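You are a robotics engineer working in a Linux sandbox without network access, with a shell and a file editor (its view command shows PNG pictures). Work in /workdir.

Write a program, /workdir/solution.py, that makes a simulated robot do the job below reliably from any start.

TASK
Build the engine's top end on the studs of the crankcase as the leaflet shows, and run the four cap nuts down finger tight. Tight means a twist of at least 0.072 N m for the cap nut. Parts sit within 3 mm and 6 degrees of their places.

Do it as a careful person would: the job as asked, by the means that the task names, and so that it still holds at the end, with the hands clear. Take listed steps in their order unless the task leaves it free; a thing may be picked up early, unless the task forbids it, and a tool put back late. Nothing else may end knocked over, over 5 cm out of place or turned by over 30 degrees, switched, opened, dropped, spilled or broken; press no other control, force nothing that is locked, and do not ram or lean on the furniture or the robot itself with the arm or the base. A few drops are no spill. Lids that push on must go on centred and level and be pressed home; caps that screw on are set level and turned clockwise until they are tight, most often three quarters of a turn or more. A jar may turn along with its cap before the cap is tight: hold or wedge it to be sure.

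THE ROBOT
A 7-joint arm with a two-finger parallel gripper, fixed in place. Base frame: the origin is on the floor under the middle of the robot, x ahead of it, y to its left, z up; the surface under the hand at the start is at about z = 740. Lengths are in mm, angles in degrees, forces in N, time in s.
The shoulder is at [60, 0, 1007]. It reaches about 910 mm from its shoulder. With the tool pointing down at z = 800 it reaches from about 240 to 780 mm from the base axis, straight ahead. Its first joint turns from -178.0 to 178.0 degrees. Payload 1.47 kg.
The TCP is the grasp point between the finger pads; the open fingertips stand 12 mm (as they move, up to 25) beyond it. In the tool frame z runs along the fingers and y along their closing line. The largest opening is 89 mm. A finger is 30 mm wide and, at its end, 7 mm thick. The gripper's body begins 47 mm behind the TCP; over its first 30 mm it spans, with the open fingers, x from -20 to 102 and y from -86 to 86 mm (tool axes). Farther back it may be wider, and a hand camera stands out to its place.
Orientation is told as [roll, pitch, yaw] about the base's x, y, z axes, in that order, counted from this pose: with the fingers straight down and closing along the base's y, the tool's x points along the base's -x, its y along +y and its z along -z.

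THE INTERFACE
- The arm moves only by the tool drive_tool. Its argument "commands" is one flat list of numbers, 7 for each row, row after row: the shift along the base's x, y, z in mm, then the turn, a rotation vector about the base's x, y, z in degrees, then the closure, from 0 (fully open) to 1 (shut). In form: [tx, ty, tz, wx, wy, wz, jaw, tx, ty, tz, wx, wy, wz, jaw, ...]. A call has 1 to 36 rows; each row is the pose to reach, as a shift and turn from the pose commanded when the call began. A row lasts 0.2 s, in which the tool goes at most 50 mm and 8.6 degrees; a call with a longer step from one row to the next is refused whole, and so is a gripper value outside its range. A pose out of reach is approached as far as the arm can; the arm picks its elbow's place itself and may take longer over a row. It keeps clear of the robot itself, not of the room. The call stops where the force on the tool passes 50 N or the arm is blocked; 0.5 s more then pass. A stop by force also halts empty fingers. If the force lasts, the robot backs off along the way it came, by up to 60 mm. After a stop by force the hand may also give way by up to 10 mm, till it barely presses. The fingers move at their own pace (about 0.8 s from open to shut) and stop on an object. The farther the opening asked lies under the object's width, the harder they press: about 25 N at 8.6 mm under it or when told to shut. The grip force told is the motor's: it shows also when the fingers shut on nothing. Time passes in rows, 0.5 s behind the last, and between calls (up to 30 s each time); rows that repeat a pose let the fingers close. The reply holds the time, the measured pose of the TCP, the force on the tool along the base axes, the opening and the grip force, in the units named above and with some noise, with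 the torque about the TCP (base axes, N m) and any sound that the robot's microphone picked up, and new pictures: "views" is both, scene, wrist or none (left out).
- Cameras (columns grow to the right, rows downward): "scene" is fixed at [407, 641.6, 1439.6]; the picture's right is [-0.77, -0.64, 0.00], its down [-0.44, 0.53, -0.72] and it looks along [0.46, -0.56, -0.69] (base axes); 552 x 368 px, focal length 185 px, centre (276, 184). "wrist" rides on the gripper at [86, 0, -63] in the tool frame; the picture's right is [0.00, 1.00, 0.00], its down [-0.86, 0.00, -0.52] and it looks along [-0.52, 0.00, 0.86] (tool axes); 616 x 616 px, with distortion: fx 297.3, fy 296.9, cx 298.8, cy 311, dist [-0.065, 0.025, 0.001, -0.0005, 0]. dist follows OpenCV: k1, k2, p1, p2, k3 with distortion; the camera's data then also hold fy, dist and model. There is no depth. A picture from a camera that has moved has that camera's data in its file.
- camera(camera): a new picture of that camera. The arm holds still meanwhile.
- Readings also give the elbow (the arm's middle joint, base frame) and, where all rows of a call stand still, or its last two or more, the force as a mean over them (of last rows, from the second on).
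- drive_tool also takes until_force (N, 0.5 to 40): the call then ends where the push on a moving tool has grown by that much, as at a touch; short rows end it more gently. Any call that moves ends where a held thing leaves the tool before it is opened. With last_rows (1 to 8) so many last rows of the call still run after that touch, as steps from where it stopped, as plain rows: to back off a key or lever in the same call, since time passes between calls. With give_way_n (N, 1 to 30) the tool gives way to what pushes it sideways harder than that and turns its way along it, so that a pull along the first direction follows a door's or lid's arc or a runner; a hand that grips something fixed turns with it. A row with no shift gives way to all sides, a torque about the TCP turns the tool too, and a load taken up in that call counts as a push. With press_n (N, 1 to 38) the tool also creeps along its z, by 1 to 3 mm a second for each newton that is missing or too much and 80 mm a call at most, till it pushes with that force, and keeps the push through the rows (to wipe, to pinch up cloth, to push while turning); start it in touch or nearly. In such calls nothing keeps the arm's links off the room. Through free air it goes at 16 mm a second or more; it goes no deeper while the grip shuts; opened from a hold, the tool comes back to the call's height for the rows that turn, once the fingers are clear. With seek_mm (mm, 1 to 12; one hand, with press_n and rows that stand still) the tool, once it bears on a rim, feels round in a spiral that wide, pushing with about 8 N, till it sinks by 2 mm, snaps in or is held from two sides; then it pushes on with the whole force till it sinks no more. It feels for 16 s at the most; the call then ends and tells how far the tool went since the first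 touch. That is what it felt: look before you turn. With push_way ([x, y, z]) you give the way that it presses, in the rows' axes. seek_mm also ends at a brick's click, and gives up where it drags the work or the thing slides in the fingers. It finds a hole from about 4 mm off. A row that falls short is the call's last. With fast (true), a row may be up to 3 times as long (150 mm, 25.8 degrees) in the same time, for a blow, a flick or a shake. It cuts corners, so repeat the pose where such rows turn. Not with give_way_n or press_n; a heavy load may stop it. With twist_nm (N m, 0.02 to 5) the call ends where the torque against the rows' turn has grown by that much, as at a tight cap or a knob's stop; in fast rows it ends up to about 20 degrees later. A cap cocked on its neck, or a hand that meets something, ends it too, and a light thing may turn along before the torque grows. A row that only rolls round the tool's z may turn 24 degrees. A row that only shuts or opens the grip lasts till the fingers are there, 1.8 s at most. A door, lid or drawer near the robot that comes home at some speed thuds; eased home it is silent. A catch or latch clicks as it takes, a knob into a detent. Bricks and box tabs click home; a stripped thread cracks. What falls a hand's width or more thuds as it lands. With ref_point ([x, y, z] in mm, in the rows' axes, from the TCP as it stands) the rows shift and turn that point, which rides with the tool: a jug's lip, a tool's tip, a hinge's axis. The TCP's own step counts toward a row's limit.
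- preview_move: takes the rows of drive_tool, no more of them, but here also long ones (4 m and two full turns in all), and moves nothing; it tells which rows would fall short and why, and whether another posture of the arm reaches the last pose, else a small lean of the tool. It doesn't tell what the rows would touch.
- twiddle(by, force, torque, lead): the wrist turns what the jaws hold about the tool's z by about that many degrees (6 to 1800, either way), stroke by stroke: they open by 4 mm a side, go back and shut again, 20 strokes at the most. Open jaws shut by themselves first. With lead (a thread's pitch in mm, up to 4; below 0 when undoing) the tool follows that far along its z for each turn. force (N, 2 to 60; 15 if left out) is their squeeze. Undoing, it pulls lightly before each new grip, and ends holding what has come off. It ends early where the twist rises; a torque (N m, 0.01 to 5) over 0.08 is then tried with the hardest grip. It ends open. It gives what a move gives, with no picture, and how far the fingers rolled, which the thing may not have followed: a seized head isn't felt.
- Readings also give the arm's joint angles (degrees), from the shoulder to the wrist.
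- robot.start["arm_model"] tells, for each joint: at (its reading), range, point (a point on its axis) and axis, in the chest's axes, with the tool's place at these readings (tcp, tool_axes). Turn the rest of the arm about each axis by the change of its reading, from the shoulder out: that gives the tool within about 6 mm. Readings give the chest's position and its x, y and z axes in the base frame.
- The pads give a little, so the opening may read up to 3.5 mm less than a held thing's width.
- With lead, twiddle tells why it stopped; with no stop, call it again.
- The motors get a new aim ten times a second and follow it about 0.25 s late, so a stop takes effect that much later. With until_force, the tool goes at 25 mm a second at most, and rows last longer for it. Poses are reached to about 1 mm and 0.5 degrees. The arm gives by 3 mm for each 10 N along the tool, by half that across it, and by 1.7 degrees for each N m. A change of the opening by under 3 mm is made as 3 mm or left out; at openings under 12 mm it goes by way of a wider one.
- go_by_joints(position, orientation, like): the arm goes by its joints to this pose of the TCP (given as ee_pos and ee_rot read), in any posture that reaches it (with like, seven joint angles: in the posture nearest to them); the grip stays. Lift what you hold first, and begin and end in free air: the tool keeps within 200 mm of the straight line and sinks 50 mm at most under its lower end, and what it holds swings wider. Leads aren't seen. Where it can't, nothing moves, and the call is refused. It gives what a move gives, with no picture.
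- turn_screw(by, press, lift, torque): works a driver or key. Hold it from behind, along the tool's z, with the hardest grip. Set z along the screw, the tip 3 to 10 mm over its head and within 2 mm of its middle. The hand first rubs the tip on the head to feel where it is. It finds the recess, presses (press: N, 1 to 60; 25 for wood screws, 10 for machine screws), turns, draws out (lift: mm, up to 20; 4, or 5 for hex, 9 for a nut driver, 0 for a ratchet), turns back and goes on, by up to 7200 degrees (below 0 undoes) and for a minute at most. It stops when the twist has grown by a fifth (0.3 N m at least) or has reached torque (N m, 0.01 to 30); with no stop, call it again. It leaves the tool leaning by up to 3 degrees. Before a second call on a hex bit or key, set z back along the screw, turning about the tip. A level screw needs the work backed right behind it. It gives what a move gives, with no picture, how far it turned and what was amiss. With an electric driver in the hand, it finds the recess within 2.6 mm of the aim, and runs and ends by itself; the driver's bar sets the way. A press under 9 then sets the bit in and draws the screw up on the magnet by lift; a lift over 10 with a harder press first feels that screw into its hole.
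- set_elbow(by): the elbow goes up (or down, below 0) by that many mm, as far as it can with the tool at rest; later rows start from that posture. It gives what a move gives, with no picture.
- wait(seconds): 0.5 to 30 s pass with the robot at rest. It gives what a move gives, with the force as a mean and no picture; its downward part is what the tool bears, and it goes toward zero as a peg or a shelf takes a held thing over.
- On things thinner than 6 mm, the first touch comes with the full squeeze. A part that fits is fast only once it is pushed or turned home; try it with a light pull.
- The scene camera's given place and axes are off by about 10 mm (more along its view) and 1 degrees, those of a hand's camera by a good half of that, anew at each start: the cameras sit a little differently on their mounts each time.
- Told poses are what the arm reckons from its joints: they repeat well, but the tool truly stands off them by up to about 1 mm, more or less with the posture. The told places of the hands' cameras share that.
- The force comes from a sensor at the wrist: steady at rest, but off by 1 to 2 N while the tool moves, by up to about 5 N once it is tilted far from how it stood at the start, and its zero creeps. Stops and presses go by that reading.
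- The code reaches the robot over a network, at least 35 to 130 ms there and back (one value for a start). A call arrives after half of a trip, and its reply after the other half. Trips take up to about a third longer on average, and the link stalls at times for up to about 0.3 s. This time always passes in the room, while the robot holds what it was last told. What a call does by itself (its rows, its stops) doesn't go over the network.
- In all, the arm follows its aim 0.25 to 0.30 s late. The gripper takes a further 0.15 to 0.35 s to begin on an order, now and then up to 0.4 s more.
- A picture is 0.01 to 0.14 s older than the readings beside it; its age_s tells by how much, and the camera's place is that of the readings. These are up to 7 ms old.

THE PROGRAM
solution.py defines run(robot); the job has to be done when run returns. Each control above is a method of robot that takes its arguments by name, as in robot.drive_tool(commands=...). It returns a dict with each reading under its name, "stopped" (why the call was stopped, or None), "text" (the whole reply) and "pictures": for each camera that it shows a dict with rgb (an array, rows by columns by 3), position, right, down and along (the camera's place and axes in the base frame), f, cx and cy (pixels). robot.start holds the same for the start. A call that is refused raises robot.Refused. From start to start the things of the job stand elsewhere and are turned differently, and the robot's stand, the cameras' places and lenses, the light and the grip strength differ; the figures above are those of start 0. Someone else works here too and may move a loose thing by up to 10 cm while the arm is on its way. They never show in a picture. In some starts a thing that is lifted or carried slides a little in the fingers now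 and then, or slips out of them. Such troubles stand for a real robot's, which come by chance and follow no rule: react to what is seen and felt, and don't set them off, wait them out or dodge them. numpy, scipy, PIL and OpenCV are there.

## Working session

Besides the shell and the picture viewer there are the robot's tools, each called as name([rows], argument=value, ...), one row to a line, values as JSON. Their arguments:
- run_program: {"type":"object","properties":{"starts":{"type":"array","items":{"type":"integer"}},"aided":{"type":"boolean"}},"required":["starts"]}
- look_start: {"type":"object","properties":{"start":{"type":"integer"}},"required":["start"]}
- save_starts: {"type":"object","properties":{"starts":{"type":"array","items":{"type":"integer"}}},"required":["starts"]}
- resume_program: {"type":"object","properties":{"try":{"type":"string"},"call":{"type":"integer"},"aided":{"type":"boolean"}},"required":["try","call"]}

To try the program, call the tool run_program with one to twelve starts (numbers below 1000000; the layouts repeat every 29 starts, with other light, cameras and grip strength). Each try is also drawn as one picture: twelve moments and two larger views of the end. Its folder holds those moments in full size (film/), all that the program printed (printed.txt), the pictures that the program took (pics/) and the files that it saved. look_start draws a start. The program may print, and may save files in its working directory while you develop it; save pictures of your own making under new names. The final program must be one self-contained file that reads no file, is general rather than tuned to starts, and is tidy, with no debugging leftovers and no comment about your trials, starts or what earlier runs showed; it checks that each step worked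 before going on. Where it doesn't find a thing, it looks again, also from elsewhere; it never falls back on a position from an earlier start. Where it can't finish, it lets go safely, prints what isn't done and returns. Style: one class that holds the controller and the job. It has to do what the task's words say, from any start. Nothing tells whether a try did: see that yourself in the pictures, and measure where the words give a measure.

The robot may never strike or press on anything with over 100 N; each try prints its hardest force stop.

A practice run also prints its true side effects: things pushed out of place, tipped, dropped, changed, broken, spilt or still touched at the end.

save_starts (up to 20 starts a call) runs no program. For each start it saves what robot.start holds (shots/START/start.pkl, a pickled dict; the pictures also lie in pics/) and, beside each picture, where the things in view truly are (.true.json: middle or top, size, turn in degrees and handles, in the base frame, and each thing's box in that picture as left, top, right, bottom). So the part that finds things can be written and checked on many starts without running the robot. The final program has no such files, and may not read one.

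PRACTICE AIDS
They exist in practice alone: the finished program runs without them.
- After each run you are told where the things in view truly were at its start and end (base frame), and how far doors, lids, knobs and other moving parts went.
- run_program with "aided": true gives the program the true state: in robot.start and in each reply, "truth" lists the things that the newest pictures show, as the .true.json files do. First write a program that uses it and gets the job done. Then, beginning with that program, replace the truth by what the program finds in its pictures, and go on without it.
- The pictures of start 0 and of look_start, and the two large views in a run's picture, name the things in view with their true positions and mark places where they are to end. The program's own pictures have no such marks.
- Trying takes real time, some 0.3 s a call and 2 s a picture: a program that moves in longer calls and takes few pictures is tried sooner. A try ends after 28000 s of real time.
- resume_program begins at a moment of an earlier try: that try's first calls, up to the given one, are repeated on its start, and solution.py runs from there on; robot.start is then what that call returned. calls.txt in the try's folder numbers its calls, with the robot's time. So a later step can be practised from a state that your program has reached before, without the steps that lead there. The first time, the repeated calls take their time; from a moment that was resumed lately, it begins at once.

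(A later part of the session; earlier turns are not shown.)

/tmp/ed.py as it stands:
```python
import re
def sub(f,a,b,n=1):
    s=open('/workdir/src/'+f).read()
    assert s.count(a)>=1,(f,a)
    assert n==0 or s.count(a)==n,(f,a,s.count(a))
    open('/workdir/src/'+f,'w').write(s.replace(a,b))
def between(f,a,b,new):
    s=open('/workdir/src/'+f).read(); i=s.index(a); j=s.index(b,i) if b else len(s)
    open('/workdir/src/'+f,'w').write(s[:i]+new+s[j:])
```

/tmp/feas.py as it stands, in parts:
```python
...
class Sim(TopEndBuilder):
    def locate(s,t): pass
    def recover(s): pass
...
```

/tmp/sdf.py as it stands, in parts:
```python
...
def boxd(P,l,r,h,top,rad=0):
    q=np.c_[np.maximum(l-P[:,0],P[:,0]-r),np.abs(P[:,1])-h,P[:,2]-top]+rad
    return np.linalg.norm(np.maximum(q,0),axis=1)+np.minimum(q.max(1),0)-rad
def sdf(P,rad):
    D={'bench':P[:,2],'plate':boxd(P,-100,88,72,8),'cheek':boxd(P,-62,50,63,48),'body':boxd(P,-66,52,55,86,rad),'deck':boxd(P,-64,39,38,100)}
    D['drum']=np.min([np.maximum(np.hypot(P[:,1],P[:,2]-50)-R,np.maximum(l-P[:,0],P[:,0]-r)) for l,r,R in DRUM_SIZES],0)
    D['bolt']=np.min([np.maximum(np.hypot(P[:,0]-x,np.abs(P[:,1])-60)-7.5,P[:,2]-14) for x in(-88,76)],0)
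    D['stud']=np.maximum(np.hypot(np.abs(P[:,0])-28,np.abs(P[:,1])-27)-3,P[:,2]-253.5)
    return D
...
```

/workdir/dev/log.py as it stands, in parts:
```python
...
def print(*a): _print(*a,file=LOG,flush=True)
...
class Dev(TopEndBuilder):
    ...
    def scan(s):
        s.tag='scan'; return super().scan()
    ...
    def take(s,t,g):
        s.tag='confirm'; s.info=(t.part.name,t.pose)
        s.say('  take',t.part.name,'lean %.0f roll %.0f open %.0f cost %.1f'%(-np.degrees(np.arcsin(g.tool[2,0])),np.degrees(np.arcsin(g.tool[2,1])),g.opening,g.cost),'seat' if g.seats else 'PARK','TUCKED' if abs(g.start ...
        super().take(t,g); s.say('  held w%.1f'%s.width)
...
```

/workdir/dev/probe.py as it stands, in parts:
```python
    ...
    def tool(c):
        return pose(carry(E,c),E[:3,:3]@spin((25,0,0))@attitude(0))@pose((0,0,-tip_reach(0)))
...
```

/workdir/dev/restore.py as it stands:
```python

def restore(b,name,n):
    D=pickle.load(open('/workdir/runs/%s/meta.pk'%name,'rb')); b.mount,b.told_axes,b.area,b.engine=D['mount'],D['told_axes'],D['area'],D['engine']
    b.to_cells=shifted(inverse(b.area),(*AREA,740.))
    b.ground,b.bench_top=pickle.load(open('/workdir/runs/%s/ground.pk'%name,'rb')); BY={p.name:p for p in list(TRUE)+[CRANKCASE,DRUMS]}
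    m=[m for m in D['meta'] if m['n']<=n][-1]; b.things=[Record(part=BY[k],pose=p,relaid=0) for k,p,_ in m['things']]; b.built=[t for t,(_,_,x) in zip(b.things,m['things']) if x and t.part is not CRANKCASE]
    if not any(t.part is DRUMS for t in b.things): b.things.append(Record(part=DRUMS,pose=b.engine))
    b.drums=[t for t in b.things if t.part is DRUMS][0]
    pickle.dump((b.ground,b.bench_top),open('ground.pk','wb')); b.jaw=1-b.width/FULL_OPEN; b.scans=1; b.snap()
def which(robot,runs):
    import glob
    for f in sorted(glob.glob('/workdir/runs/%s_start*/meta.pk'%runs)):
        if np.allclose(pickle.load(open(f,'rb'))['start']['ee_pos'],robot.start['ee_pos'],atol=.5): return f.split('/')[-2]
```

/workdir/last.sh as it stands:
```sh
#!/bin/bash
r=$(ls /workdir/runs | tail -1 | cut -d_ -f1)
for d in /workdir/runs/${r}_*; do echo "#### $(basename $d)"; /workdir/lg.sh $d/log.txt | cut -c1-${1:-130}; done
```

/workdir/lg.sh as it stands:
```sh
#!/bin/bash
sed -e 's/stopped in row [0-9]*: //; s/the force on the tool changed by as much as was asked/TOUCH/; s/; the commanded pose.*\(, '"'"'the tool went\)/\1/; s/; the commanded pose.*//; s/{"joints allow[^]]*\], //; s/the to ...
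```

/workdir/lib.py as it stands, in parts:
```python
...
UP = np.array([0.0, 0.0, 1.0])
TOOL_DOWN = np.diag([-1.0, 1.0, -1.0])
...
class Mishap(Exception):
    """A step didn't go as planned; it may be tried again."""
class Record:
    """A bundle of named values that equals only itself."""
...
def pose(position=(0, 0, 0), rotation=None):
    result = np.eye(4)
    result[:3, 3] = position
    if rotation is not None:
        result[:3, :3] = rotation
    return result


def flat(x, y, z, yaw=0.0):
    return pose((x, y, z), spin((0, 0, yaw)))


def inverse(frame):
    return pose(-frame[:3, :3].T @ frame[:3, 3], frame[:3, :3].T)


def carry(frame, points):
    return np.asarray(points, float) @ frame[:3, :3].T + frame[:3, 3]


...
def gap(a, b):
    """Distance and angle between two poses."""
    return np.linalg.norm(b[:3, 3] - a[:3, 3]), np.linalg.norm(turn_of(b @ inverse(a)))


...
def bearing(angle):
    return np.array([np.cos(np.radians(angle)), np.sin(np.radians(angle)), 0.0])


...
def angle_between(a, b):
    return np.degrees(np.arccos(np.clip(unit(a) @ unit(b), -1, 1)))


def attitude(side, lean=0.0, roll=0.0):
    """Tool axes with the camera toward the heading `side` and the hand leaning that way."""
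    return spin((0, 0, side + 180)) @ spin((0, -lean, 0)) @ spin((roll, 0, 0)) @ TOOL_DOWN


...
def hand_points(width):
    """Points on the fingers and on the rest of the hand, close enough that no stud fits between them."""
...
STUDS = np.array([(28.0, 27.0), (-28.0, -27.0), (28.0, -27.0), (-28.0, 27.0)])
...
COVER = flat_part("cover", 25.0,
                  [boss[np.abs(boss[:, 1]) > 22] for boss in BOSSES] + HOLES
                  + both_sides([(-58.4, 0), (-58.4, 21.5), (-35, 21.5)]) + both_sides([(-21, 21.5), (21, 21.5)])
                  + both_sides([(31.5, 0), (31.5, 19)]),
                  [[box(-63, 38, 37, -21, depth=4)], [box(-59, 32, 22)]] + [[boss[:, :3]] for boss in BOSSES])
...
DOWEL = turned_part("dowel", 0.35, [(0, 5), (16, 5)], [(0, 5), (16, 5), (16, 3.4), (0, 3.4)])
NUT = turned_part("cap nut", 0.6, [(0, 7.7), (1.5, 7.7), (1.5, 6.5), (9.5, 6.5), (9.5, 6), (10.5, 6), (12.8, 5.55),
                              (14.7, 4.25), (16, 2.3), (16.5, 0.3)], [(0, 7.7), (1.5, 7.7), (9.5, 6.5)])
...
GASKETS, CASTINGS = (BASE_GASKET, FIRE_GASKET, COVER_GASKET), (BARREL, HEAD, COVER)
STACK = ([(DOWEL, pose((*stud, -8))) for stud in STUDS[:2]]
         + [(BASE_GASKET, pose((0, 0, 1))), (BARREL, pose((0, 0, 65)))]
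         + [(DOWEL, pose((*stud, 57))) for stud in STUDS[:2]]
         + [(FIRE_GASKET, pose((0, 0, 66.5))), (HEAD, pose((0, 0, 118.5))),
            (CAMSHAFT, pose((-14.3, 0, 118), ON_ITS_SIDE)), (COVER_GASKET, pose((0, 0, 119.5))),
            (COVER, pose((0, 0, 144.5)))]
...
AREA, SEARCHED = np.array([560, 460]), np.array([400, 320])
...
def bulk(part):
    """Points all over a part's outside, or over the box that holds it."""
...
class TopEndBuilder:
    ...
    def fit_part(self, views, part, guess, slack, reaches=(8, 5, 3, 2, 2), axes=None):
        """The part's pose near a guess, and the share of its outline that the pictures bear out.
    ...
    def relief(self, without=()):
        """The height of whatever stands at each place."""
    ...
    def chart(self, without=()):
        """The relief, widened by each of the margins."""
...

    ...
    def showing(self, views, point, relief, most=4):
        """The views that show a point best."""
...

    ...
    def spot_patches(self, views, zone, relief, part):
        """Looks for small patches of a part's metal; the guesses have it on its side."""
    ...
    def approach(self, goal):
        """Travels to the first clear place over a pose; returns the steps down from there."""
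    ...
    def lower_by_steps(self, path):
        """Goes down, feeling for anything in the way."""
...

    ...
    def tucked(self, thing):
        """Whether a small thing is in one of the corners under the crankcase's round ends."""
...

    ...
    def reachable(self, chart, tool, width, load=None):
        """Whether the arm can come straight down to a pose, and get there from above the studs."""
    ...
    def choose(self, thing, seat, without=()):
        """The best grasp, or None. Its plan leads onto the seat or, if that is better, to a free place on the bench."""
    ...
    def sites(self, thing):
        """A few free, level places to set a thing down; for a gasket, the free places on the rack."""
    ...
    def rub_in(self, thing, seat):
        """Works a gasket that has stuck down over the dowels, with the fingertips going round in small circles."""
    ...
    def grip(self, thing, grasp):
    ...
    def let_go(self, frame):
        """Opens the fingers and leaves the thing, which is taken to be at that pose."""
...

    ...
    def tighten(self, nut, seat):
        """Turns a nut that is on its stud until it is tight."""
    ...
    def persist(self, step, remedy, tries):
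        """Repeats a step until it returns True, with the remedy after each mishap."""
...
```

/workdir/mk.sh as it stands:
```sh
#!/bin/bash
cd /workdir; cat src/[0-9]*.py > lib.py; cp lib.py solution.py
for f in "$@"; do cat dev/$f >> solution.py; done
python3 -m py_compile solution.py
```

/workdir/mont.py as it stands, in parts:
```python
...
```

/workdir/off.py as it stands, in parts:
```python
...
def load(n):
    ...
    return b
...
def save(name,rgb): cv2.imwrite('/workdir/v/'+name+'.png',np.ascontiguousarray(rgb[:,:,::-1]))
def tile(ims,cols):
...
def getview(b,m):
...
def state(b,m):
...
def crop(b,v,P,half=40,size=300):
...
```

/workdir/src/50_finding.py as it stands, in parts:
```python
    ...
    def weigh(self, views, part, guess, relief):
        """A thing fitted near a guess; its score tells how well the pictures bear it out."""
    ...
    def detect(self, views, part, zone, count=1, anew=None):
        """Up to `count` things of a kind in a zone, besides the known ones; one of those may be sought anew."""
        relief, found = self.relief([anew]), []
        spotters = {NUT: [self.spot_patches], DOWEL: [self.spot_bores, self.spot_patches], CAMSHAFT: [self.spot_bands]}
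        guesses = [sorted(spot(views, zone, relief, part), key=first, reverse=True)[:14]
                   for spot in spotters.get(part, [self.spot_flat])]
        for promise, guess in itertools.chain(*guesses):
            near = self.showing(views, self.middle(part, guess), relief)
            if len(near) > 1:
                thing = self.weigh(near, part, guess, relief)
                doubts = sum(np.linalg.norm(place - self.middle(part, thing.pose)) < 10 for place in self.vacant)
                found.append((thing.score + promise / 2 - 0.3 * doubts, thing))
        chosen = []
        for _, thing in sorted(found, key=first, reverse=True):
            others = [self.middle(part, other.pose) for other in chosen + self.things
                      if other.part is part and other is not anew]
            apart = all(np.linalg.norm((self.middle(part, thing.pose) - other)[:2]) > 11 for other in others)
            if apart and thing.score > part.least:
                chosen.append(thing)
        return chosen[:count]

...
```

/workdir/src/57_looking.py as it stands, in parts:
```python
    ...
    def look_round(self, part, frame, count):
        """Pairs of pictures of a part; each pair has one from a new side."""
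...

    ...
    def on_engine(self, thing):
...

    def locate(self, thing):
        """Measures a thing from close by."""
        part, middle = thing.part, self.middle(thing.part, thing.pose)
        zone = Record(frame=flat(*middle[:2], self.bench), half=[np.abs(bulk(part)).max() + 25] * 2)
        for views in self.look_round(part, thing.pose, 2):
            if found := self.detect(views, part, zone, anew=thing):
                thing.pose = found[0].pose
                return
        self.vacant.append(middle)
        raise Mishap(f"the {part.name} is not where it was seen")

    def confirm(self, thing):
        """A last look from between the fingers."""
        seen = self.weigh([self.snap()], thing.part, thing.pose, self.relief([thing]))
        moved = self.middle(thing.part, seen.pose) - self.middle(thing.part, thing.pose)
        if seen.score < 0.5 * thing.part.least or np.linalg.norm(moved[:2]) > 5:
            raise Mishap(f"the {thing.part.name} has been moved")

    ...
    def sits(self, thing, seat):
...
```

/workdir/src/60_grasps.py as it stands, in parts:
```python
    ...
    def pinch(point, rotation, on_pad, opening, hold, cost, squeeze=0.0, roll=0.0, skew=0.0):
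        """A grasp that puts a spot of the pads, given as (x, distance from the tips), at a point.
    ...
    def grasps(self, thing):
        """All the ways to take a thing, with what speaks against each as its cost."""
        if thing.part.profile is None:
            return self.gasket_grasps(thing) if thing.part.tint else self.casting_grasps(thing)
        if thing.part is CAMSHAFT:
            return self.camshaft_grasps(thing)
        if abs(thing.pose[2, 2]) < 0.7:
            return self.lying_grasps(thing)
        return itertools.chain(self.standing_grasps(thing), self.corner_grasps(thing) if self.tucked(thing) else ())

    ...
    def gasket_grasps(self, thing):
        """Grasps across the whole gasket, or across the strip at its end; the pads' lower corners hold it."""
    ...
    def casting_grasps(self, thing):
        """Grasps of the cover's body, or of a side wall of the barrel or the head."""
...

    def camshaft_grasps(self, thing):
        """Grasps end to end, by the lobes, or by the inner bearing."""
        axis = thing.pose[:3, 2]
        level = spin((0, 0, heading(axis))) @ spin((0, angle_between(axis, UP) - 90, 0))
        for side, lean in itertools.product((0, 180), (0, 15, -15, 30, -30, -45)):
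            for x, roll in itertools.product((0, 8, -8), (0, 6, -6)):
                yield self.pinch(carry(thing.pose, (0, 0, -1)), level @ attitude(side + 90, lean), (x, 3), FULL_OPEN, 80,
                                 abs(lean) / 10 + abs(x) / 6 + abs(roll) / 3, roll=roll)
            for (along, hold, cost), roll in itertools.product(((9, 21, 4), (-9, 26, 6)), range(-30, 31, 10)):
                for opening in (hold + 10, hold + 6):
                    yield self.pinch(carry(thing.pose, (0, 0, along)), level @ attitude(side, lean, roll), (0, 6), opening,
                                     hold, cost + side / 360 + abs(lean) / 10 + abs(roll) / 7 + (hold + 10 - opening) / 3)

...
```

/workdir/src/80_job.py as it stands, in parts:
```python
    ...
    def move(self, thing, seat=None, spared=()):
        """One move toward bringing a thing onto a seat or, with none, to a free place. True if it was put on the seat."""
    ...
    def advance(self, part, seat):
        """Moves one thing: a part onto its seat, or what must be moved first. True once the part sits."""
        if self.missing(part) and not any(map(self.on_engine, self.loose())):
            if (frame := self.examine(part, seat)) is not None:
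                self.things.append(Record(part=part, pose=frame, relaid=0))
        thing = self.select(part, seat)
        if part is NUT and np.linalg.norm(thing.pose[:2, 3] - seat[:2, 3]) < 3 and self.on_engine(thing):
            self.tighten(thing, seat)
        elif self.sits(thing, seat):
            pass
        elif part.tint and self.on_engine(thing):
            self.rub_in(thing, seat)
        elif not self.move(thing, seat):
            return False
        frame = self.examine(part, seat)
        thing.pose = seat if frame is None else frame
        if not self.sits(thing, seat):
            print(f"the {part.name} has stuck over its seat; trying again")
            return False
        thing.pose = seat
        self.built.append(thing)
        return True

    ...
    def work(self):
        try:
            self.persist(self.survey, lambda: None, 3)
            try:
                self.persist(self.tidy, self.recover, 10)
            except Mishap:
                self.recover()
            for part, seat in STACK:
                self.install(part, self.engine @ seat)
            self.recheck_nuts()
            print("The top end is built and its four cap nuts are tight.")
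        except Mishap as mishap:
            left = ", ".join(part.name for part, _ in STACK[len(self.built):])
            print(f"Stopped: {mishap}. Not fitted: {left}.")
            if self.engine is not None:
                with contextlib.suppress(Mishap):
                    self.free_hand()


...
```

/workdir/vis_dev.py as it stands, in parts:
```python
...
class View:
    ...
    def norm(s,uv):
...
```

```bash
cd /workdir; grep -c "bl0\.[567]" runs/033*/log.txt | grep -v ":0"; grep -h "stock" runs/033*/log.txt runs/028*/log.txt | tr ' ' '\n' | grep -E '^bl' | sort | uniq -c | head -20 | tr '\n' ' '; ./lg.sh runs/033_start18/log.txt | sed -n 28,95p | cut -c1-120
```

```text
runs/033_start10/log.txt:2
runs/033_start14/log.txt:10
runs/033_start17/log.txt:10
runs/033_start4/log.txt:12
      1 bl0.53       2 bl0.55       2 bl0.56       1 bl0.59       3 bl0.60       2 bl0.61       2 bl0.62       4 bl0.63       2 bl0.65       2 bl0.67       1 bl0.68       2 bl0.70       1 bl0.72       1 bl0.73       3 bl0.74       1 bl0.75       2 bl0.76       3 bl0.77       1 bl0.78       2 bl0.80  437 == base gasket #180 real 594
 448   locate base gasket [-252, -155, 14] r340 moved 0.5 e [-0.1 -0.1  0. ] tilt 0/0 yaw -0.4
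 448   take base gasket lean 35 roll -0 open 84 cost 3.7 seat
 462   confirm 0.77 [ 0.2 -0.1  0.1] e [-0.1 -0.1  0. ] tilt 0/0 yaw -0.4
 471   held w74.0
 477   inspect [0. 0. 0.] [0. 0. 0.] e [ 0.3 -0.2 -0.5] tilt 1/0 yaw 0.0
      #207 drive z867.3 F[0.6, 0.2, 0.9] w74.0 TOUCH
      #208 drive z861.9 F[2.4, 0.2, -0.5] w74.0 it sank and bears again, or is held from two sides, 'went': [-1.2, 0.8, 
 493   lowered to -1.2 [0.2 0.  7.2]
 511   fitted 0.71 [ 0.1 -0.1 -0.2] tilt 0.2
 511   sits True e [-0.2  0.3  0.5] tilt 0/0 yaw -0.1
 511 == barrel #220 real 653
 529   locate barrel [312, -171, 76] r758 moved 0.8 e [-0.1 -0.8  0. ] tilt 0/0 yaw 0.3
 529   take barrel lean -10 roll -0 open 37 cost 5.1 seat
 543   confirm 0.99 [-0.2 -0.2  0.3] e [-0.1 -0.8  0. ] tilt 0/0 yaw 0.3
 552   held w26.5
 559   inspect [ 0.5 -0.3  2.4] [-3.6  6.7  0.9] e [ 1.8  1.2 -1.9] tilt 9/7 yaw -0.8
      #251 drive z1067.8 F[-1.0, -0.5, -6.1] w26.5 TOUCH
      #252 drive z988.8 F[2.1, 0.9, -8.1] w26.5 None 'went': [-1.2, 0.3, -78.5]}
      #253 drive z963.5 F[1.5, 1.1, -7.0] w26.5 TOUCH
      #254 drive z931.3 F[-4.6, -1.1, -1.8] w26.8 the force on the tool passed its limit at 52 N (the readings are from 
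 583   lowered to -18.7 [ 1.9  0.4 -5.3]
 597   fitted 0.91 [-0.7  0.4  0.3] tilt 0.4
 597   sits True e [-0.4  0.3  0. ] tilt 0/0 yaw -0.1
 597 == dowel #263 real 740
the dowel is not where it was seen; trying again
 682 stock bk0.94 rk0.71 hd0.99 cr0.81 ft0.84 ct0.94 ct0.61 ct0.90 ct0.89 ct0.81 ct0.80 dl0.65
 713   locate dowel [-27, -201, 0] r447 moved 0.4 e [0.5 0.3 0.2] tilt 0/1
 713   take dowel lean -0 roll 0 open 23 cost 2.6 seat
 727   confirm 0.68 [ 0.2 -0.2 -0.1] e [0.5 0.3 0.2] tilt 0/1
 735   held w10.0
 740   inspect [0. 0. 0.] [0. 0. 0.] e [ 0.7 -0.1  0.4] tilt 1/0
 746   lowered to -0.4 [1.1 0.3 0.7]
 761   fitted 1.01 [0. 0. 0.] tilt 0.0
 761   sits True e [-0.9  0.2  0. ] tilt 1/0
 761 == dowel #330 real 921
no dowel is in sight; trying again
 809 stock bk0.99 rk0.80 hd0.97 cr0.93 ft0.87 ct0.93 ct0.68 ct0.89 ct0.88 ct0.85 ct0.80
no dowel is in sight; trying again
 886 stock bk0.92 rk0.80 hd0.98 cr0.87 ft0.87 ct0.93 ct0.67 ct0.90 ct0.88 ct0.81 ct0.80
no dowel is in sight; trying again
 960 stock bk0.96 rk0.80 hd0.96 cr0.91 ft0.86 ct0.93 ct0.70 ct0.89 ct0.88 ct0.83 ct0.83
no dowel is in sight; trying again
1032 stock bk0.99 rk0.75 hd0.98 cr0.93 ft0.85 ct0.94 ct0.69 ct0.88 ct0.87 ct0.75 ct0.60
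no dowel is in sight; trying again
1106 stock bk0.92 rk0.66 hd0.98 cr0.94 ft0.87 ct0.94 ct0.70 ct0.90 ct0.88 ct0.84 ct0.83
no dowel is in sight; trying again
1175 stock bk0.98 rk0.77 hd0.97 cr0.88 ft0.85 ct0.95 ct0.63 ct0.90 ct0.84 ct0.83 ct0.77
no dowel is in sight; trying again
1249 stock bk0.97 rk0.66 hd0.98 cr0.84 ft0.87 ct0.95 ct0.69 ct0.90 ct0.88 ct0.83 ct0.80 dl0.52
1284   locate dowel [124, -110, 0] r623 moved 26.7 
1296   locate camshaft [80, -97, 14] r595 moved 0.4 e [ 0.1 -0.2  0.6] tilt 28/93 yaw 0.2
1296   DRAG camshaft [80, -97, 14] r595 [ 26. -15.   0.] [0. 0.]
the fingertips do not find the top of the camshaft; trying again
1366 stock bk0.92 rk0.78 hd0.99 cr0.84 ft0.86 ct0.92 ct0.62 ct0.91 ct0.90 ct0.83 ct0.81
no dowel is in sight; trying again
1434 stock bk0.89 rk0.73 hd0.98 cr0.95 ft0.87 ct0.94 ct0.68 ct0.89 ct0.87 ct0.83 dl0.37
1471   locate dowel [-210, 104, 13] r598 moved 49.3 e [126.7 -46.6  -7.5] tilt 90/0
1471   take dowel lean -0 roll 0 open 23 cost 0.7 seat
1484   confirm 0.00 [ 0.  -0.2  0. ] 
the dowel has been moved; trying again
1542 stock bk0.93 rk0.80 hd0.98 cr0.84 ft0.85 ct0.94 ct0.70 ct0.89 ct0.89 ct0.82 ct0.79 dl0.42
1572   locate dowel [125, -110, 0] r624 moved 1.6 
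1582   locate camshaft [80, -98, 15] r595 moved 1.6 e [-0.3  1.1  0.1] tilt 28/90 yaw 4.2
1582   take camshaft lean 0 roll 0 open 31 cost 13.6 PARK
1594   confirm 0.17 [ 0.3  1.7 -0.7] e [-0.3  1.1  0.1] tilt 28/90 yaw 4.2
the camshaft has been moved; trying again
1650 stock bk0.98 rk0.81 hd0.97 cr0.90 ft0.86 ct0.92 ct0.71 ct0.88 ct0.88 ct0.83 ct0.82 dl0.37
```

```bash
cd /workdir; cat > /tmp/e.py <<'EOF'
import sys; sys.path.insert(0,'/tmp')
from ed import *
between('57_looking.py','    def locate(','    def confirm(','''    def locate(self, thing):
        """Measures a thing from close by, and once more if it turns up off the place that was looked at."""
        part = thing.part
        for _ in range(3):
            middle = self.middle(part, thing.pose)
            zone = Record(frame=flat(*middle[:2], self.bench), half=[np.abs(bulk(part)).max() + 25] * 2)
            finds = (self.detect(views, part, zone, anew=thing) for views in self.look_round(part, thing.pose, 2))
            if not (found := next(filter(None, finds), None)):
                break
            thing.pose = found[0].pose
            if np.linalg.norm(self.middle(part, thing.pose) - middle) < 15:
                return
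        self.vacant.append(middle)
        raise Mishap(f"the {part.name} is not where it was seen")

''')
sub('50_finding.py','''            if len(near) > 1:
                thing = self.weigh(near, part, guess, relief)
''','''            if len(near) > (part.profile is not None):
                thing = self.weigh(near, part, guess, relief)
                thing.score -= 0.15 * (len(near) == 1)
''')
sub('60_grasps.py','''        if thing.part.profile is None:
            return self.gasket_grasps(thing) if thing.part.tint else self.casting_grasps(thing)
''','''        if thing.part.tint:
            return self.gasket_grasps(thing)
        if thing.part in CASTINGS:
            return itertools.chain(self.casting_grasps(thing), self.boss_grasps(thing) if thing.part is COVER else ())
''')
sub('60_grasps.py','''    def camshaft_grasps(''','''    def boss_grasps(self, thing):
        """Grasps of one of the cover's bosses, from outside."""
        for (x, y), way, lean, roll in itertools.product(STUDS, (1, -1), (0, 15, 28), (0, 10, -10)):
            corner = carry(thing.pose, (x, 23.5 * np.sign(y), 30 * np.sin(np.radians(lean)) - 21 if lean else -15))
            yield self.pinch(corner, thing.pose[:3, :3] @ attitude(90 * way * np.sign(y), way * lean), (-15 * way, 0),
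                             27, 16, 7 + x / 28 + lean / 7 + abs(roll) / 2.5, roll=roll)

    def camshaft_grasps(''')
sub('80_job.py','''        if part is NUT and np.linalg.norm(thing.pose[:2, 3] - seat[:2, 3]) < 3 and self.on_engine(thing):
            self.tighten(thing, seat)
        elif self.sits(thing, seat):
            pass
        elif part.tint and self.on_engine(thing):
            self.rub_in(thing, seat)
        elif not self.move(thing, seat):
            return False
''','''        if part is NUT and np.linalg.norm(thing.pose[:2, 3] - seat[:2, 3]) < 3 and self.on_engine(thing):
            self.tighten(thing, seat)
        elif not self.sits(thing, seat):
            if part.tint and self.on_engine(thing):
                self.rub_in(thing, seat)
            elif not self.move(thing, seat):
                return False
''')
sub('80_job.py','''            print(f"Stopped: {mishap}. Not fitted: {left}.")''','''            print(f"Stopped: {mishap}. " + (f"Not fitted: {left}." if left else "The cap nuts are not all checked."))''')
EOF
python3 /tmp/e.py; ./mk.sh; python3 /tmp/feas.py 12 
```

```text
12 r565| || dl0/6.0 dl-40/4.1 bt35/3.7 bl0/3.4 dl0/1.1 dl-40/4.5 ft-45/3.3 hd-0/0.3 ct0r-7/3.4 ct0/1.7 cr28/17.0P cr0/0.3 ct0/1.2 ct12/8.0P0 ct0/0.0 ct0/8.2P0 ct0/0.1 ct35/20.4P10 ct0/0.0 34s 
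```

```bash
cd /workdir; cat > dev/x.py <<'EOF'
def run(robot):
    cv2.setNumThreads(1); b=Dev(robot); name=which(robot,'033'); print(name)
    try:
        D=pickle.load(open('/workdir/runs/%s/meta.pk'%name,'rb'))
        restore(b,name,[m['n'] for m in D['meta'] if len(m['things'])>10][0])
        if name.endswith('12'): t=[t for t in b.things if t.part is COVER][0]
        else: t=[t for t in b.things if t.part is DOWEL and b.tucked(t)][0]
        b.move(t); b.locate(t)
        if name.endswith('18'):
            # topple test: drop a dowel on its side and pick it up again
            g=b.choose(t,None); b.take(t,g); h=b.held
            site=b.sites(t)[0]
            ax=TOOL_DOWN@h.grip[:3,2]
            for side in range(0,360,45):
                T=pose(site[:3,3]+60*UP,attitude(side,50))
                if b.reachable(b.chart(),T,20): break
            b.lower_by_steps(b.approach(T)); print('tilt',angle_between((b.tool@h.grip)[:3,2],UP)); b.let_go(pose(site[:3,3]))
            b.persist(lambda: b.move(t,b.engine@STACK[0][1]),b.recover,1)
    except Exception: print(traceback.format_exc())
    b.scan()
EOF
./mk.sh log.py restore.py x.py
```

```text
(no output)
```

run_program(starts=[18,12], aided=true)

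```text
start 18: the program ran to its end; ended at 135 s after 60 calls; force stops 0; side effects: none; picture: runs/036_start18/film.png
truly, at the start (base frame, mm): new cylinder barrel middle [771.0, -242.0, 778.0], turned -47.0 degrees; new cylinder head middle [840.0, -68.0, 766.0], turned -2.0 degrees; finned cam cover middle [767.0, 188.0, 752.0], turned -27.0 degrees; base gasket middle [360.0, 151.0, 753.0], turned -46.0 degrees; fire ring gasket middle [440.0, 229.0, 753.0], turned -46.0 degrees; cover gasket middle [521.0, 307.0, 753.0], turned -46.0 degrees; hollow dowel middle [555.0, -103.0, 748.0], turned -179.0 degrees; hollow dowel middle [506.0, -43.0, 748.0], turned -100.0 degrees; hollow dowel middle [720.0, -172.0, 748.0], turned -128.0 degrees; new camshaft middle [654.0, -37.0, 755.0], turned -48.0 degrees; cap nut middle [545.0, 197.0, 748.0], turned 130.0 degrees; cap nut middle [437.0, 162.0, 748.0], turned -77.0 degrees; cap nut middle [418.0, 274.0, 762.0], turned 168.0 degrees; cap nut middle [665.0, -155.0, 748.0], turned -118.0 degrees
truly, at the end (base frame, mm): new cylinder barrel middle [771.0, -242.0, 778.0], turned -47.0 degrees; new cylinder head middle [840.0, -68.0, 766.0], turned -2.0 degrees; finned cam cover middle [767.0, 188.0, 752.0], turned -27.0 degrees; base gasket middle [360.0, 151.0, 753.0], turned -46.0 degrees; fire ring gasket middle [440.0, 229.0, 753.0], turned -46.0 degrees; cover gasket middle [521.0, 307.0, 753.0], turned -46.0 degrees; hollow dowel middle [555.0, -103.0, 748.0], turned -179.0 degrees; hollow dowel middle [506.0, -43.0, 748.0], turned -100.0 degrees; hollow dowel middle [720.0, -172.0, 748.0], turned -128.0 degrees; new camshaft middle [654.0, -37.0, 755.0], turned -48.0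 degrees; cap nut middle [545.0, 197.0, 748.0], turned 130.0 degrees; cap nut middle [437.0, 162.0, 748.0], turned -77.0 degrees; cap nut middle [418.0, 274.0, 762.0], turned 168.0 degrees; cap nut middle [665.0, -155.0, 748.0], turned -118.0 degrees; spark plug box middle [877.0, -290.0, 750.0], turned 39.0 degrees; piston ring box middle [958.0, -209.0, 748.0], turned -41.0 degrees
truly, parts that move: brown mailer left inner wall turns from 90 (shut) to 0 (open) degrees: 0 at the start, 0 to 0 on the way, 0 at the end

start 12: the program ran to its end; ended at 107 s after 50 calls; force stops 0; side effects: none; picture: runs/036_start12/film.png
truly, at the start (base frame, mm): new cylinder barrel middle [734.0, -267.0, 778.0], turned 53.0 degrees; new cylinder head middle [796.0, -115.0, 766.0], turned 94.0 degrees; finned cam cover middle [855.0, 58.0, 752.0], turned 132.0 degrees; base gasket middle [362.0, 146.0, 753.0], turned -44.0 degrees; fire ring gasket middle [441.0, 226.0, 753.0], turned -44.0 degrees; cover gasket middle [519.0, 306.0, 753.0], turned -44.0 degrees; hollow dowel middle [617.0, -54.0, 748.0], turned -128.0 degrees; hollow dowel middle [294.0, 89.0, 748.0], turned 140.0 degrees; hollow dowel middle [492.0, 128.0, 748.0], turned 102.0 degrees; new camshaft middle [645.0, -177.0, 755.0], turned -47.0 degrees; cap nut middle [494.0, 318.0, 746.0], turned -163.0 degrees; cap nut middle [679.0, 165.0, 748.0], turned 63.0 degrees; cap nut middle [559.0, -179.0, 748.0], turned -27.0 degrees; cap nut middle [614.0, -112.0, 760.0], turned -107.0 degrees; gasket rest middle [441.0, 225.0, 746.0], turned -44.0 degrees
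truly, at the end (base frame, mm): new cylinder barrel middle [734.0, -267.0, 778.0], turned 53.0 degrees; new cylinder head middle [796.0, -115.0, 766.0], turned 94.0 degrees; finned cam cover middle [846.0, 47.0, 752.0], turned 132.0 degrees; base gasket middle [362.0, 146.0, 753.0], turned -44.0 degrees; fire ring gasket middle [441.0, 226.0, 753.0], turned -44.0 degrees; cover gasket middle [519.0, 306.0, 753.0], turned -44.0 degrees; hollow dowel middle [294.0, 89.0, 748.0], turned 140.0 degrees; new camshaft middle [645.0, -177.0, 755.0], turned -47.0 degrees; cap nut middle [494.0, 318.0, 746.0], turned -163.0 degrees; cap nut middle [559.0, -179.0, 748.0], turned -27.0 degrees; cap nut middle [614.0, -112.0, 760.0], turned -107.0 degrees; spark plug box middle [841.0, -325.0, 750.0], turned 39.0 degrees; dowel block middle [511.0, -45.0, 749.0], turned -45.0 degrees; piston ring box middle [923.0, -244.0, 748.0], turned -41.0 degrees; chain link box middle [990.0, -177.0, 748.0], turned -51.0 degrees; brown mailer left inner wall middle [941.0, -372.0, 741.0], turned to 0.0 degrees (shut 90.0, open 0.0)
truly, parts that move: brown mailer left inner wall turns from 90 (shut) to 0 (open) degrees: 0 at the start, 0 to 0 on the way, 0 at the end; brown mailer left wall top turns from 90 (shut) to 0 (open) degrees: 0 at the start, 0 to 0 on the way, 0 at the end; brown mailer left lid wing turns from 90 (shut) to 0 (open) degrees: 0 at the start, 0 to 0 on the way, 0 at the end
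```

```bash
cd /workdir; ./last.sh
```

```text
#### 036_start12
033_start12
  28   locate cover [147, 174, 25] r789 moved 0.5 e [ 0.3  0.  -0.6] tilt 0/0 yaw 0.4
  28   take cover lean -28 roll 0 open 27 cost 17.4 PARK 
  43   confirm 0.91 [ 0.1 -0.3  0.6] e [ 0.3  0.  -0.6] tilt 0/0 yaw 0.4
      #25 drive z823.0 F[-0.1, 0.4, -0.2] w0.0 the held thing left the tool
Traceback (most recent call last):
  File "solution.py", line 2072, in run
    b.move(t); b.locate(t)
    ~~~~~~^^^
  File "solution.py", line 1835, in move
    self.take(thing, grasp)
    ~~~~~~~~~^^^^^^^^^^^^^^
  File "solution.py", line 2009, in take
    super().take(t,g); s.say('  held w%.1f'%s.width)
    ~~~~~~~~~~~~^^^^^
  File "solution.py", line 1660, in take
    if not (self.glide(grasp.start, 5, until_force=20) and self.rise()):
                                                           ~~~~~~~~~^^
  File "solution.py", line 1097, in rise
    return len(path) < 2 or self.glide(path[1], 8) and self.follow(path[2:])
                            ~~~~~~~~~~^^^^^^^^^^^^
  File "solution.py", line 454, in glide
    return self.follow([blend(self.aim, goal, part / count) for part in range(1, count + 1)], **options)
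           ~~~~~~~~~~~^^^^^^^^^^^^^^^^^^^^^^^^^^^^^^^^^^^^^^^^^^^^^^^^^^^^^^^^^^^^^^^^^^^^^^^^^^^^^^^^^^
  File "solution.py", line 445, in follow
    self.check_hold()
    ~~~~~~~~~~~~~~~^^
  File "solution.py", line 475, in check_hold
    raise Mishap(f"the {name} has left the fingers")
<run_path>.Mishap: the cover has left the fingers

#### 036_start18
033_start18
  24   locate dowel [-75, 51, 8] r605 moved 0.4 e [ 0.4  0.1 -0. ] tilt 0/1
  24   DRAG dowel [-75, 51, 8] r605 [25.1 29.9  0. ] [0.2 0.3]
      #19 drive z784.6 F[0.0, -0.1, 0.0] w0.0 TOUCH
  50   rubbed z 784.6 -> 766.6 [-3.2 -3.   6.4]
Traceback (most recent call last):
  File "solution.py", line 2072, in run
    b.move(t); b.locate(t)
    ~~~~~~^^^
  File "solution.py", line 1842, in move
    self.drag(thing)
    ~~~~~~~~~^^^^^^^
  File "solution.py", line 1601, in drag
    self.locate(thing)
    ~~~~~~~~~~~^^^^^^^
  File "solution.py", line 2005, in locate
    s.tag='locate'; s.info=(t.part.name,t.pose); old=t.pose; super().locate(t); s.say('  locate',s.where(t),'moved %.1f'%gap(old,t
                                                             ~~~~~~~~~~~~~~^^^
  File "solution.py", line 1240, in locate
    raise Mishap(f"the {part.name} is not where it was seen")
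<run_path>.Mishap: the dowel is not where it was seen
```

```bash
cd /workdir; grep -n "left" runs/033*/log.txt runs/028*/log.txt | cut -c1-140; sed -n 20,25p runs/036_start12/moves.txt | cut -c1-200; cat > /tmp/a.py <<'EOF'
from off import *
b=run('036_start18')
M=[m for m in b.M if m['tag']=='locate']
ims=[]
for m in M:
    print(m['n'],[(carry(inverse(b.engine),t['centre'])+(0,0,100),t['tilt']) for t in m['truth'] if 'hollow' in t['name'] and np.linalg.norm(carry(inverse(b.engine),t['centre'])[:2]-(-80,50))<100])
    v=getview(b,m); ims.append(crop(b,v,carry(b.engine,(-75,60,-90)),60,400)[0])
save('a',tile(ims,3))
EOF
python3 /tmp/a.py; cat /tmp/sdf.py
```

```text
runs/033_start1/log.txt:88:      #452 drive z827.0 F[-0.2, 0.2, 0.2] w0.0 stopped in row 4: the held thing left the tool; the commanded pose
runs/033_start1/log.txt:89:the head has left the fingers; trying again
runs/033_start1/log.txt:143:      #693 drive z793.2 F[-0.6, 0.2, -0.4] w0.0 stopped in row 3: the held thing left the tool; the commanded po
runs/033_start1/log.txt:144:the cap nut has left the fingers; trying again
runs/033_start1/log.txt:166:      #814 drive z793.6 F[-0.2, 1.2, -1.1] w0.0 stopped in row 4: the held thing left the tool; the commanded po
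runs/033_start1/log.txt:167:the cap nut has left the fingers; trying again
runs/033_start8/log.txt:72:      #340 drive z797.6 F[0.0, 0.6, -0.4] w71.2 stopped in row 4: the held thing left the tool; the commanded pos
runs/033_start8/log.txt:73:the fire ring gasket has left the fingers; trying again
runs/028_start0/log.txt:30:      #187 drive z849.8 F[-0.2, -0.1, 0.3] w0.0 stopped in row 4: the held thing left the tool; the commanded pos
runs/028_start0/log.txt:31:the barrel has left the fingers; trying again
runs/028_start0/log.txt:114:      #596 drive z892.7 F[-0.7, -0.5, 0.5] w0.0 stopped in row 21: the held thing left the tool; the commanded p
runs/028_start0/log.txt:115:the cap nut has left the fingers; trying again
20 drive_tool 6 {'until_force': 6} t 44.5 [829.3, 14.4, 773.1] [0.1, 28.0, -138.4] F [-0.4, 0.3, -0.3] w 27.2 0.0 q [-5.6, 63.1, 5.1, 59.6, 24.0, 39.7, -61.9]
21 drive_tool 1 {} t 45.4 [829.3, 14.4, 773.5] [0.1, 28.0, -138.3] F [-0.32, 0.34, -0.24] w 27.2 0.1 q [-5.6, 63.1, 5.1, 59.6, 24.0, 39.7, -61.9]
22 drive_tool 1 {} t 46.7 [829.3, 14.4, 773.5] [0.1, 28.0, -138.3] F [-0.26, 0.32, -0.17] w 16.0 27.9 q [-5.6, 63.1, 5.1, 59.6, 24.0, 39.7, -61.9]
23 drive_tool 2 {} t 47.7 [829.3, 14.4, 773.5] [0.1, 28.0, -138.4] F [-0.17, 0.39, -0.25] w 16.0 27.5 q [-5.6, 63.1, 5.1, 59.6, 23.9, 39.8, -61.9]
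24 drive_tool 6 {'until_force': 20} t 49.5 [828.6, 14.3, 797.6] [0.1, 27.8, -138.3] F [-0.3, 0.9, -2.1] w 16.0 27.9 q [-5.6, 60.4, 4.7, 60.4, 23.4, 41.6, -60.8]
25 drive_tool 4 {} t 51.1 [828.9, 15.0, 823.0] [0.1, 28.0, -138.3] F [-0.1, 0.4, -0.2] w 0.0 21.4 q [-5.6, 58.0, 4.5, 60.6, 23.0, 43.6, -59.8]
7 [(array([-73.33,  47.07,  16.  ]), 0)]
11 [(array([-73.33,  47.07,  16.  ]), 0)]
25 [(array([-74.75,  47.07,  13.  ]), 90)]
28 [(array([-74.75,  47.07,  13.  ]), 90)]
30 [(array([-74.75,  47.07,  13.  ]), 90)]
34 [(array([-74.75,  47.07,  13.  ]), 90)]
38 []
from off import *
def boxd(P,l,r,h,top,rad=0):
    q=np.c_[np.maximum(l-P[:,0],P[:,0]-r),np.abs(P[:,1])-h,P[:,2]-top]+rad
    return np.linalg.norm(np.maximum(q,0),axis=1)+np.minimum(q.max(1),0)-rad
def sdf(P,rad):
    D={'bench':P[:,2],'plate':boxd(P,-100,88,72,8),'cheek':boxd(P,-62,50,63,48),'body':boxd(P,-66,52,55,86,rad),'deck':boxd(P,-64,39,38,100)}
    D['drum']=np.min([np.maximum(np.hypot(P[:,1],P[:,2]-50)-R,np.maximum(l-P[:,0],P[:,0]-r)) for l,r,R in DRUM_SIZES],0)
    D['bolt']=np.min([np.maximum(np.hypot(P[:,0]-x,np.abs(P[:,1])-60)-7.5,P[:,2]-14) for x in(-88,76)],0)
    D['stud']=np.maximum(np.hypot(np.abs(P[:,0])-28,np.abs(P[:,1])-27)-3,P[:,2]-253.5)
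    return D
b=TopEndBuilder
def clear(T,w,rad,det=False):
    f,bd=hand_points(w); F=sdf(carry(T,f),rad); B=sdf(carry(T,bd),rad)
    d={k:min(F[k].min(),B[k].min()-2) for k in F}
    return d if det else min(d.values())
if __name__=='__main__':
 for name,xy,key,hold in (('nut',(64.3,-50.9),8.5,13),('dowel',(-73.4,46.4),13,10)):
  for rad in (0,12):
   for play in (7,4):
    R=[]
    for side,lean,x,roll in itertools.product(range(0,360,10),(0,6,-6,12,-12,18,-18,24,-24,30,-30,36,-40,-50,-60,-70),(0,6,-6,11,-11,13,-13),(0,10,-10,20,-20,30,-30)):
        if bearing(side)[:2]@np.sign(xy)*lean<-3: continue
        g=b.pinch(np.array([*xy,8+key]),attitude(side,lean),(x,2),hold+play,hold,0,roll=roll)
        w=round(hold+play+abs(roll)/6)
        tips=carry(g.tool,[(a,c*(w/2+7),tip_reach(w)-e) for a in(-15,15) for c in(1,-1) for e in (0,30)])
        if min(v.min() for v in sdf(tips,rad).values())<-1.5: continue
        R.append((clear(g.tool,w,rad),side,lean,x,roll,g.tool,w))
    R.sort(key=lambda r:-r[0]); print(name,'rad',rad,'play',play,len(R),sum(r[0]>1 for r in R))
    for r in R[:4]:
        d=clear(r[5],r[6],rad,True); print('   %.1f'%r[0],r[1:5],sorted((round(v,1),k) for k,v in d.items())[:3])
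```

View /workdir/v/a.png

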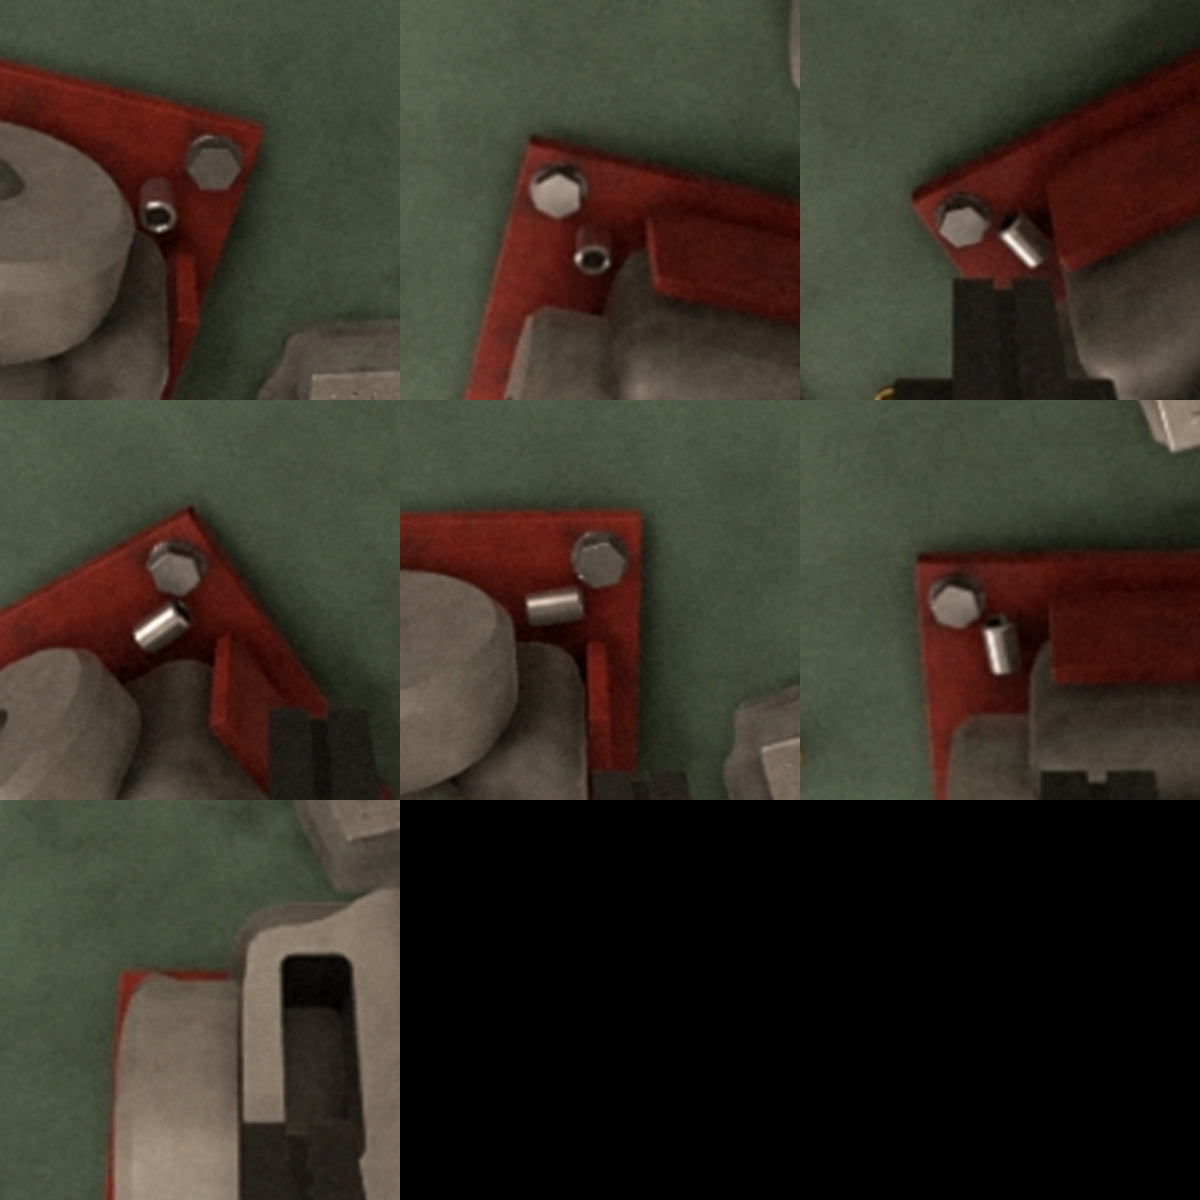

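```bash
cd /workdir; cat > /tmp/opt.py <<'EOF'
import sys; sys.path.insert(0,'/tmp')
from sdf import *
from scipy.optimize import differential_evolution as de
def sdf2(P,rad):
    q=np.c_[np.maximum(-66-P[:,0],P[:,0]-52),np.abs(P[:,1])-55]+rad
    body=np.maximum(np.linalg.norm(np.maximum(q,0),axis=1)+np.minimum(q.max(1),0)-rad,P[:,2]-81)
    D=sdf(P,0); D['body']=body; D['cheek']=boxd(P,-60,50,62,50); return D
def G(v,xy,play,past,key):
    side,lean,roll=v
    g=b.pinch(np.array([*xy,8+key])-past*bearing(side),attitude(side,lean),(-15,0),10+play,10,0,roll=roll); return g.tool
def cl(T,w,rad,det=False):
    f,bd=hand_points(w); F=sdf2(carry(T,f),rad); B=sdf2(carry(T,bd),rad)
    d={k:min(F[k].min(),B[k].min()-2) for k in F}
    return d if det else min(d.values())
for rad in (0,12):
  for play,past,key in ((7,3,11.5),(5,2,11.5),(4,1.5,12)):
    r=de(lambda v:-cl(G(v,(-73.4,47),play,past,key),10+play,rad),[(80,200),(0,60),(-25,25)],seed=1,maxiter=25,popsize=12,polish=False)
    d=cl(G(r.x,(-73.4,47),play,past,key),10+play,rad,True)
    print(rad,play,past,'%.1f'%-r.fun,r.x,sorted((round(float(v),1),k) for k,v in d.items())[:3],flush=True)
EOF
python3 /tmp/opt.py
```

```text
0 7 3 -0.5 [141.6   23.26  -0.03] [(-0.5, 'body'), (-0.5, 'drum'), (-0.5, 'plate')]
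0 5 2 -0.6 [140.33  18.69 -11.82] [(-0.6, 'body'), (-0.6, 'drum'), (-0.6, 'plate')]
0 4 1.5 0.2 [147.51   0.44  21.5 ] [(0.2, 'body'), (0.2, 'bolt'), (0.2, 'drum')]
12 7 3 0.1 [139.98  15.12  12.16] [(0.1, 'cheek'), (0.1, 'plate'), (0.2, 'bolt')]
12 5 2 0.2 [138.32  21.58   0.11] [(0.2, 'bolt'), (0.3, 'plate'), (0.6, 'drum')]
12 4 1.5 0.6 [125.65   8.67  -5.23] [(0.6, 'bolt'), (0.7, 'cheek'), (0.7, 'drum')]
```

```bash
cd /workdir; cat > /tmp/a.py <<'EOF'
from off import *
import sys
def test(b,M,zone,tr,anew=None):
    V=[getview(b,m) for m in M]; rel=b.relief([anew])
    G=sorted(b.spot_patches(V,zone,rel,DOWEL),key=first,reverse=True)
    for i,(p,g) in enumerate(G[:14]):
        mid=b.middle(DOWEL,g); near=b.showing(V,mid,rel); d=np.linalg.norm(mid-tr)
        if len(near)>1:
            w=b.weigh(near,DOWEL,g,rel); F,sh=b.fit_part(near,DOWEL,w.pose,(1.5,1.5,1,3,3,8),(3,2,2))
            if d<12 or w.score>.2: print('  ',i,'%.2f'%p,len(near),'d %.0f'%d,'score %.2f'%w.score,b.middle(DOWEL,w.pose)-tr,'edge %.2f'%sh,b.middle(DOWEL,F)-tr)
        elif d<12: print('  ',i,'%.2f'%p,'near',len(near))
b=run('036_start18')
M=[m for m in b.M if m['tag']=='locate'][2:]
state(b,M[0]); t=[t for t in b.things if t.part is DOWEL and b.tucked(t) or t.part is DOWEL and gap(t.pose,b.engine)[0]<170][0]
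tr=carry(b.engine,(-74.75,47.07,-87))
zone=Record(frame=flat(*tr[:2],740),half=[41,41])
for i in range(2): print('close',i); test(b,M[i:i+2],zone,tr,t)
b.things.remove(t)
print('scan'); test(b,[m for m in b.M if m['tag']=='scan'],Record(frame=b.area,half=SEARCHED),tr)
b=run('033_start18'); S=[m for m in b.M if m['tag']=='scan' and m['n']>100]
for k in range(0,min(len(S),40),8):
    state(b,S[k]); b.things=[t for t in b.things if t.part is not DOWEL or b.on_engine(t) or True]
    tr=[t for m in S[k:k+8] for t in m['truth'] if 'hollow' in t['name'] and t['tilt']>50]
    print('033 scan',S[k]['n'],tr and tr[0]['centre']); test(b,S[k:k+8],Record(frame=b.area,half=SEARCHED),np.array(tr[0]['centre'] if tr else (630,184,753)))
EOF
python3 /tmp/a.py
```

```text
close 0
   0 0.61 2 d 2 score 0.32 [-2.5  -3.25 -0.25] edge 0.55 [-2.33 -3.65  0.05]
close 1
   0 0.63 2 d 2 score 0.33 [-1.   -1.5  -0.25] edge 0.69 [ 0.05 -0.84 -0.53]
scan
   0 0.58 3 d 3 score 0.27 [-1.45 -1.99 -0.25] edge 0.62 [ 0.08 -1.2  -0.51]
   11 0.35 4 d 125 score 0.28 [112.21  48.35  -4.  ] edge 0.47 [113.27  48.82  -4.47]
033 scan 119 [630.0, 184.0, 753.0]
   0 0.54 2 d 2 score 0.31 [ 1.45 -1.56  0.  ] edge 0.70 [0.67 0.17 0.21]
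   12 0.36 4 d 99 score 0.23 [95.81 -5.66 -4.  ] edge 0.50 [96.62 -4.48 -5.5 ]
033 scan 275 [630.0, 184.0, 753.0]
   0 0.56 3 d 2 score 0.32 [ 2.2  -0.56  0.  ] edge 0.67 [ 0.2  -0.4  -0.09]
   1 0.44 4 d 98 score 0.31 [95.72 -7.4  -4.25] edge 0.41 [94.67 -8.05 -3.83]
   2 0.42 3 d 96 score 0.33 [93.49 -3.31 -4.25] edge 0.63 [93.79 -1.49 -3.84]
   5 0.39 4 d 151 score 0.24 [156.88  27.9   -4.25] edge 0.48 [156.33  28.08  -4.95]
   8 0.38 4 d 172 score 0.25 [170.72  19.96  -4.25] edge 0.53 [171.04  20.83  -4.49]
033 scan 334 [630.0, 184.0, 753.0]
   0 0.57 2 d 2 score 0.34 [ 1.45 -1.31  0.  ] edge 0.77 [ 0.69  0.1  -0.11]
   4 0.38 4 d 99 score 0.24 [95.31 -5.41 -4.  ] edge 0.45 [95.1  -3.47 -4.93]
   8 0.36 4 d 130 score 0.21 [119.95  42.6   -4.  ] edge 0.52 [120.67  42.71  -4.75]
   9 0.35 2 d 365 score 0.38 [ -8.29 358.21   0.  ] edge 0.32 [ -8.28 360.51   0.53]
033 scan 354 [630.0, 184.0, 753.0]
   0 0.57 4 d 2 score 0.33 [ 0.7  -0.56  0.  ] edge 0.64 [0.75 0.64 0.31]
   2 0.40 4 d 98 score 0.32 [93.22 -3.15 -4.  ] edge 0.52 [93.85 -1.63 -4.82]
   11 0.37 4 d 151 score 0.25 [152.38  29.9   -4.25] edge 0.48 [153.46  30.57  -4.78]
033 scan 376 [630.0, 184.0, 753.0]
   0 0.57 3 d 2 score 0.33 [ 1.2  -0.81  0.  ] edge 0.73 [0.58 0.35 0.22]
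   2 0.42 4 d 130 score 0.30 [117.7   42.1   -4.75] edge 0.51 [118.57  42.44  -5.4 ]
   3 0.42 4 d 98 score 0.25 [96.72 -6.15 -4.75] edge 0.39 [97.18 -6.45 -6.09]
   5 0.41 4 d 253 score 0.22 [253.88  10.97  -8.  ] edge 0.57 [255.04  12.96  -7.16]
   7 0.39 2 d 316 score 0.28 [-62.36 303.91   0.25] edge 0.27 [-64.   303.15   0.46]
   8 0.39 4 d 130 score 0.21 [120.95  43.1   -4.5 ] edge 0.50 [119.43  43.56  -5.45]
```

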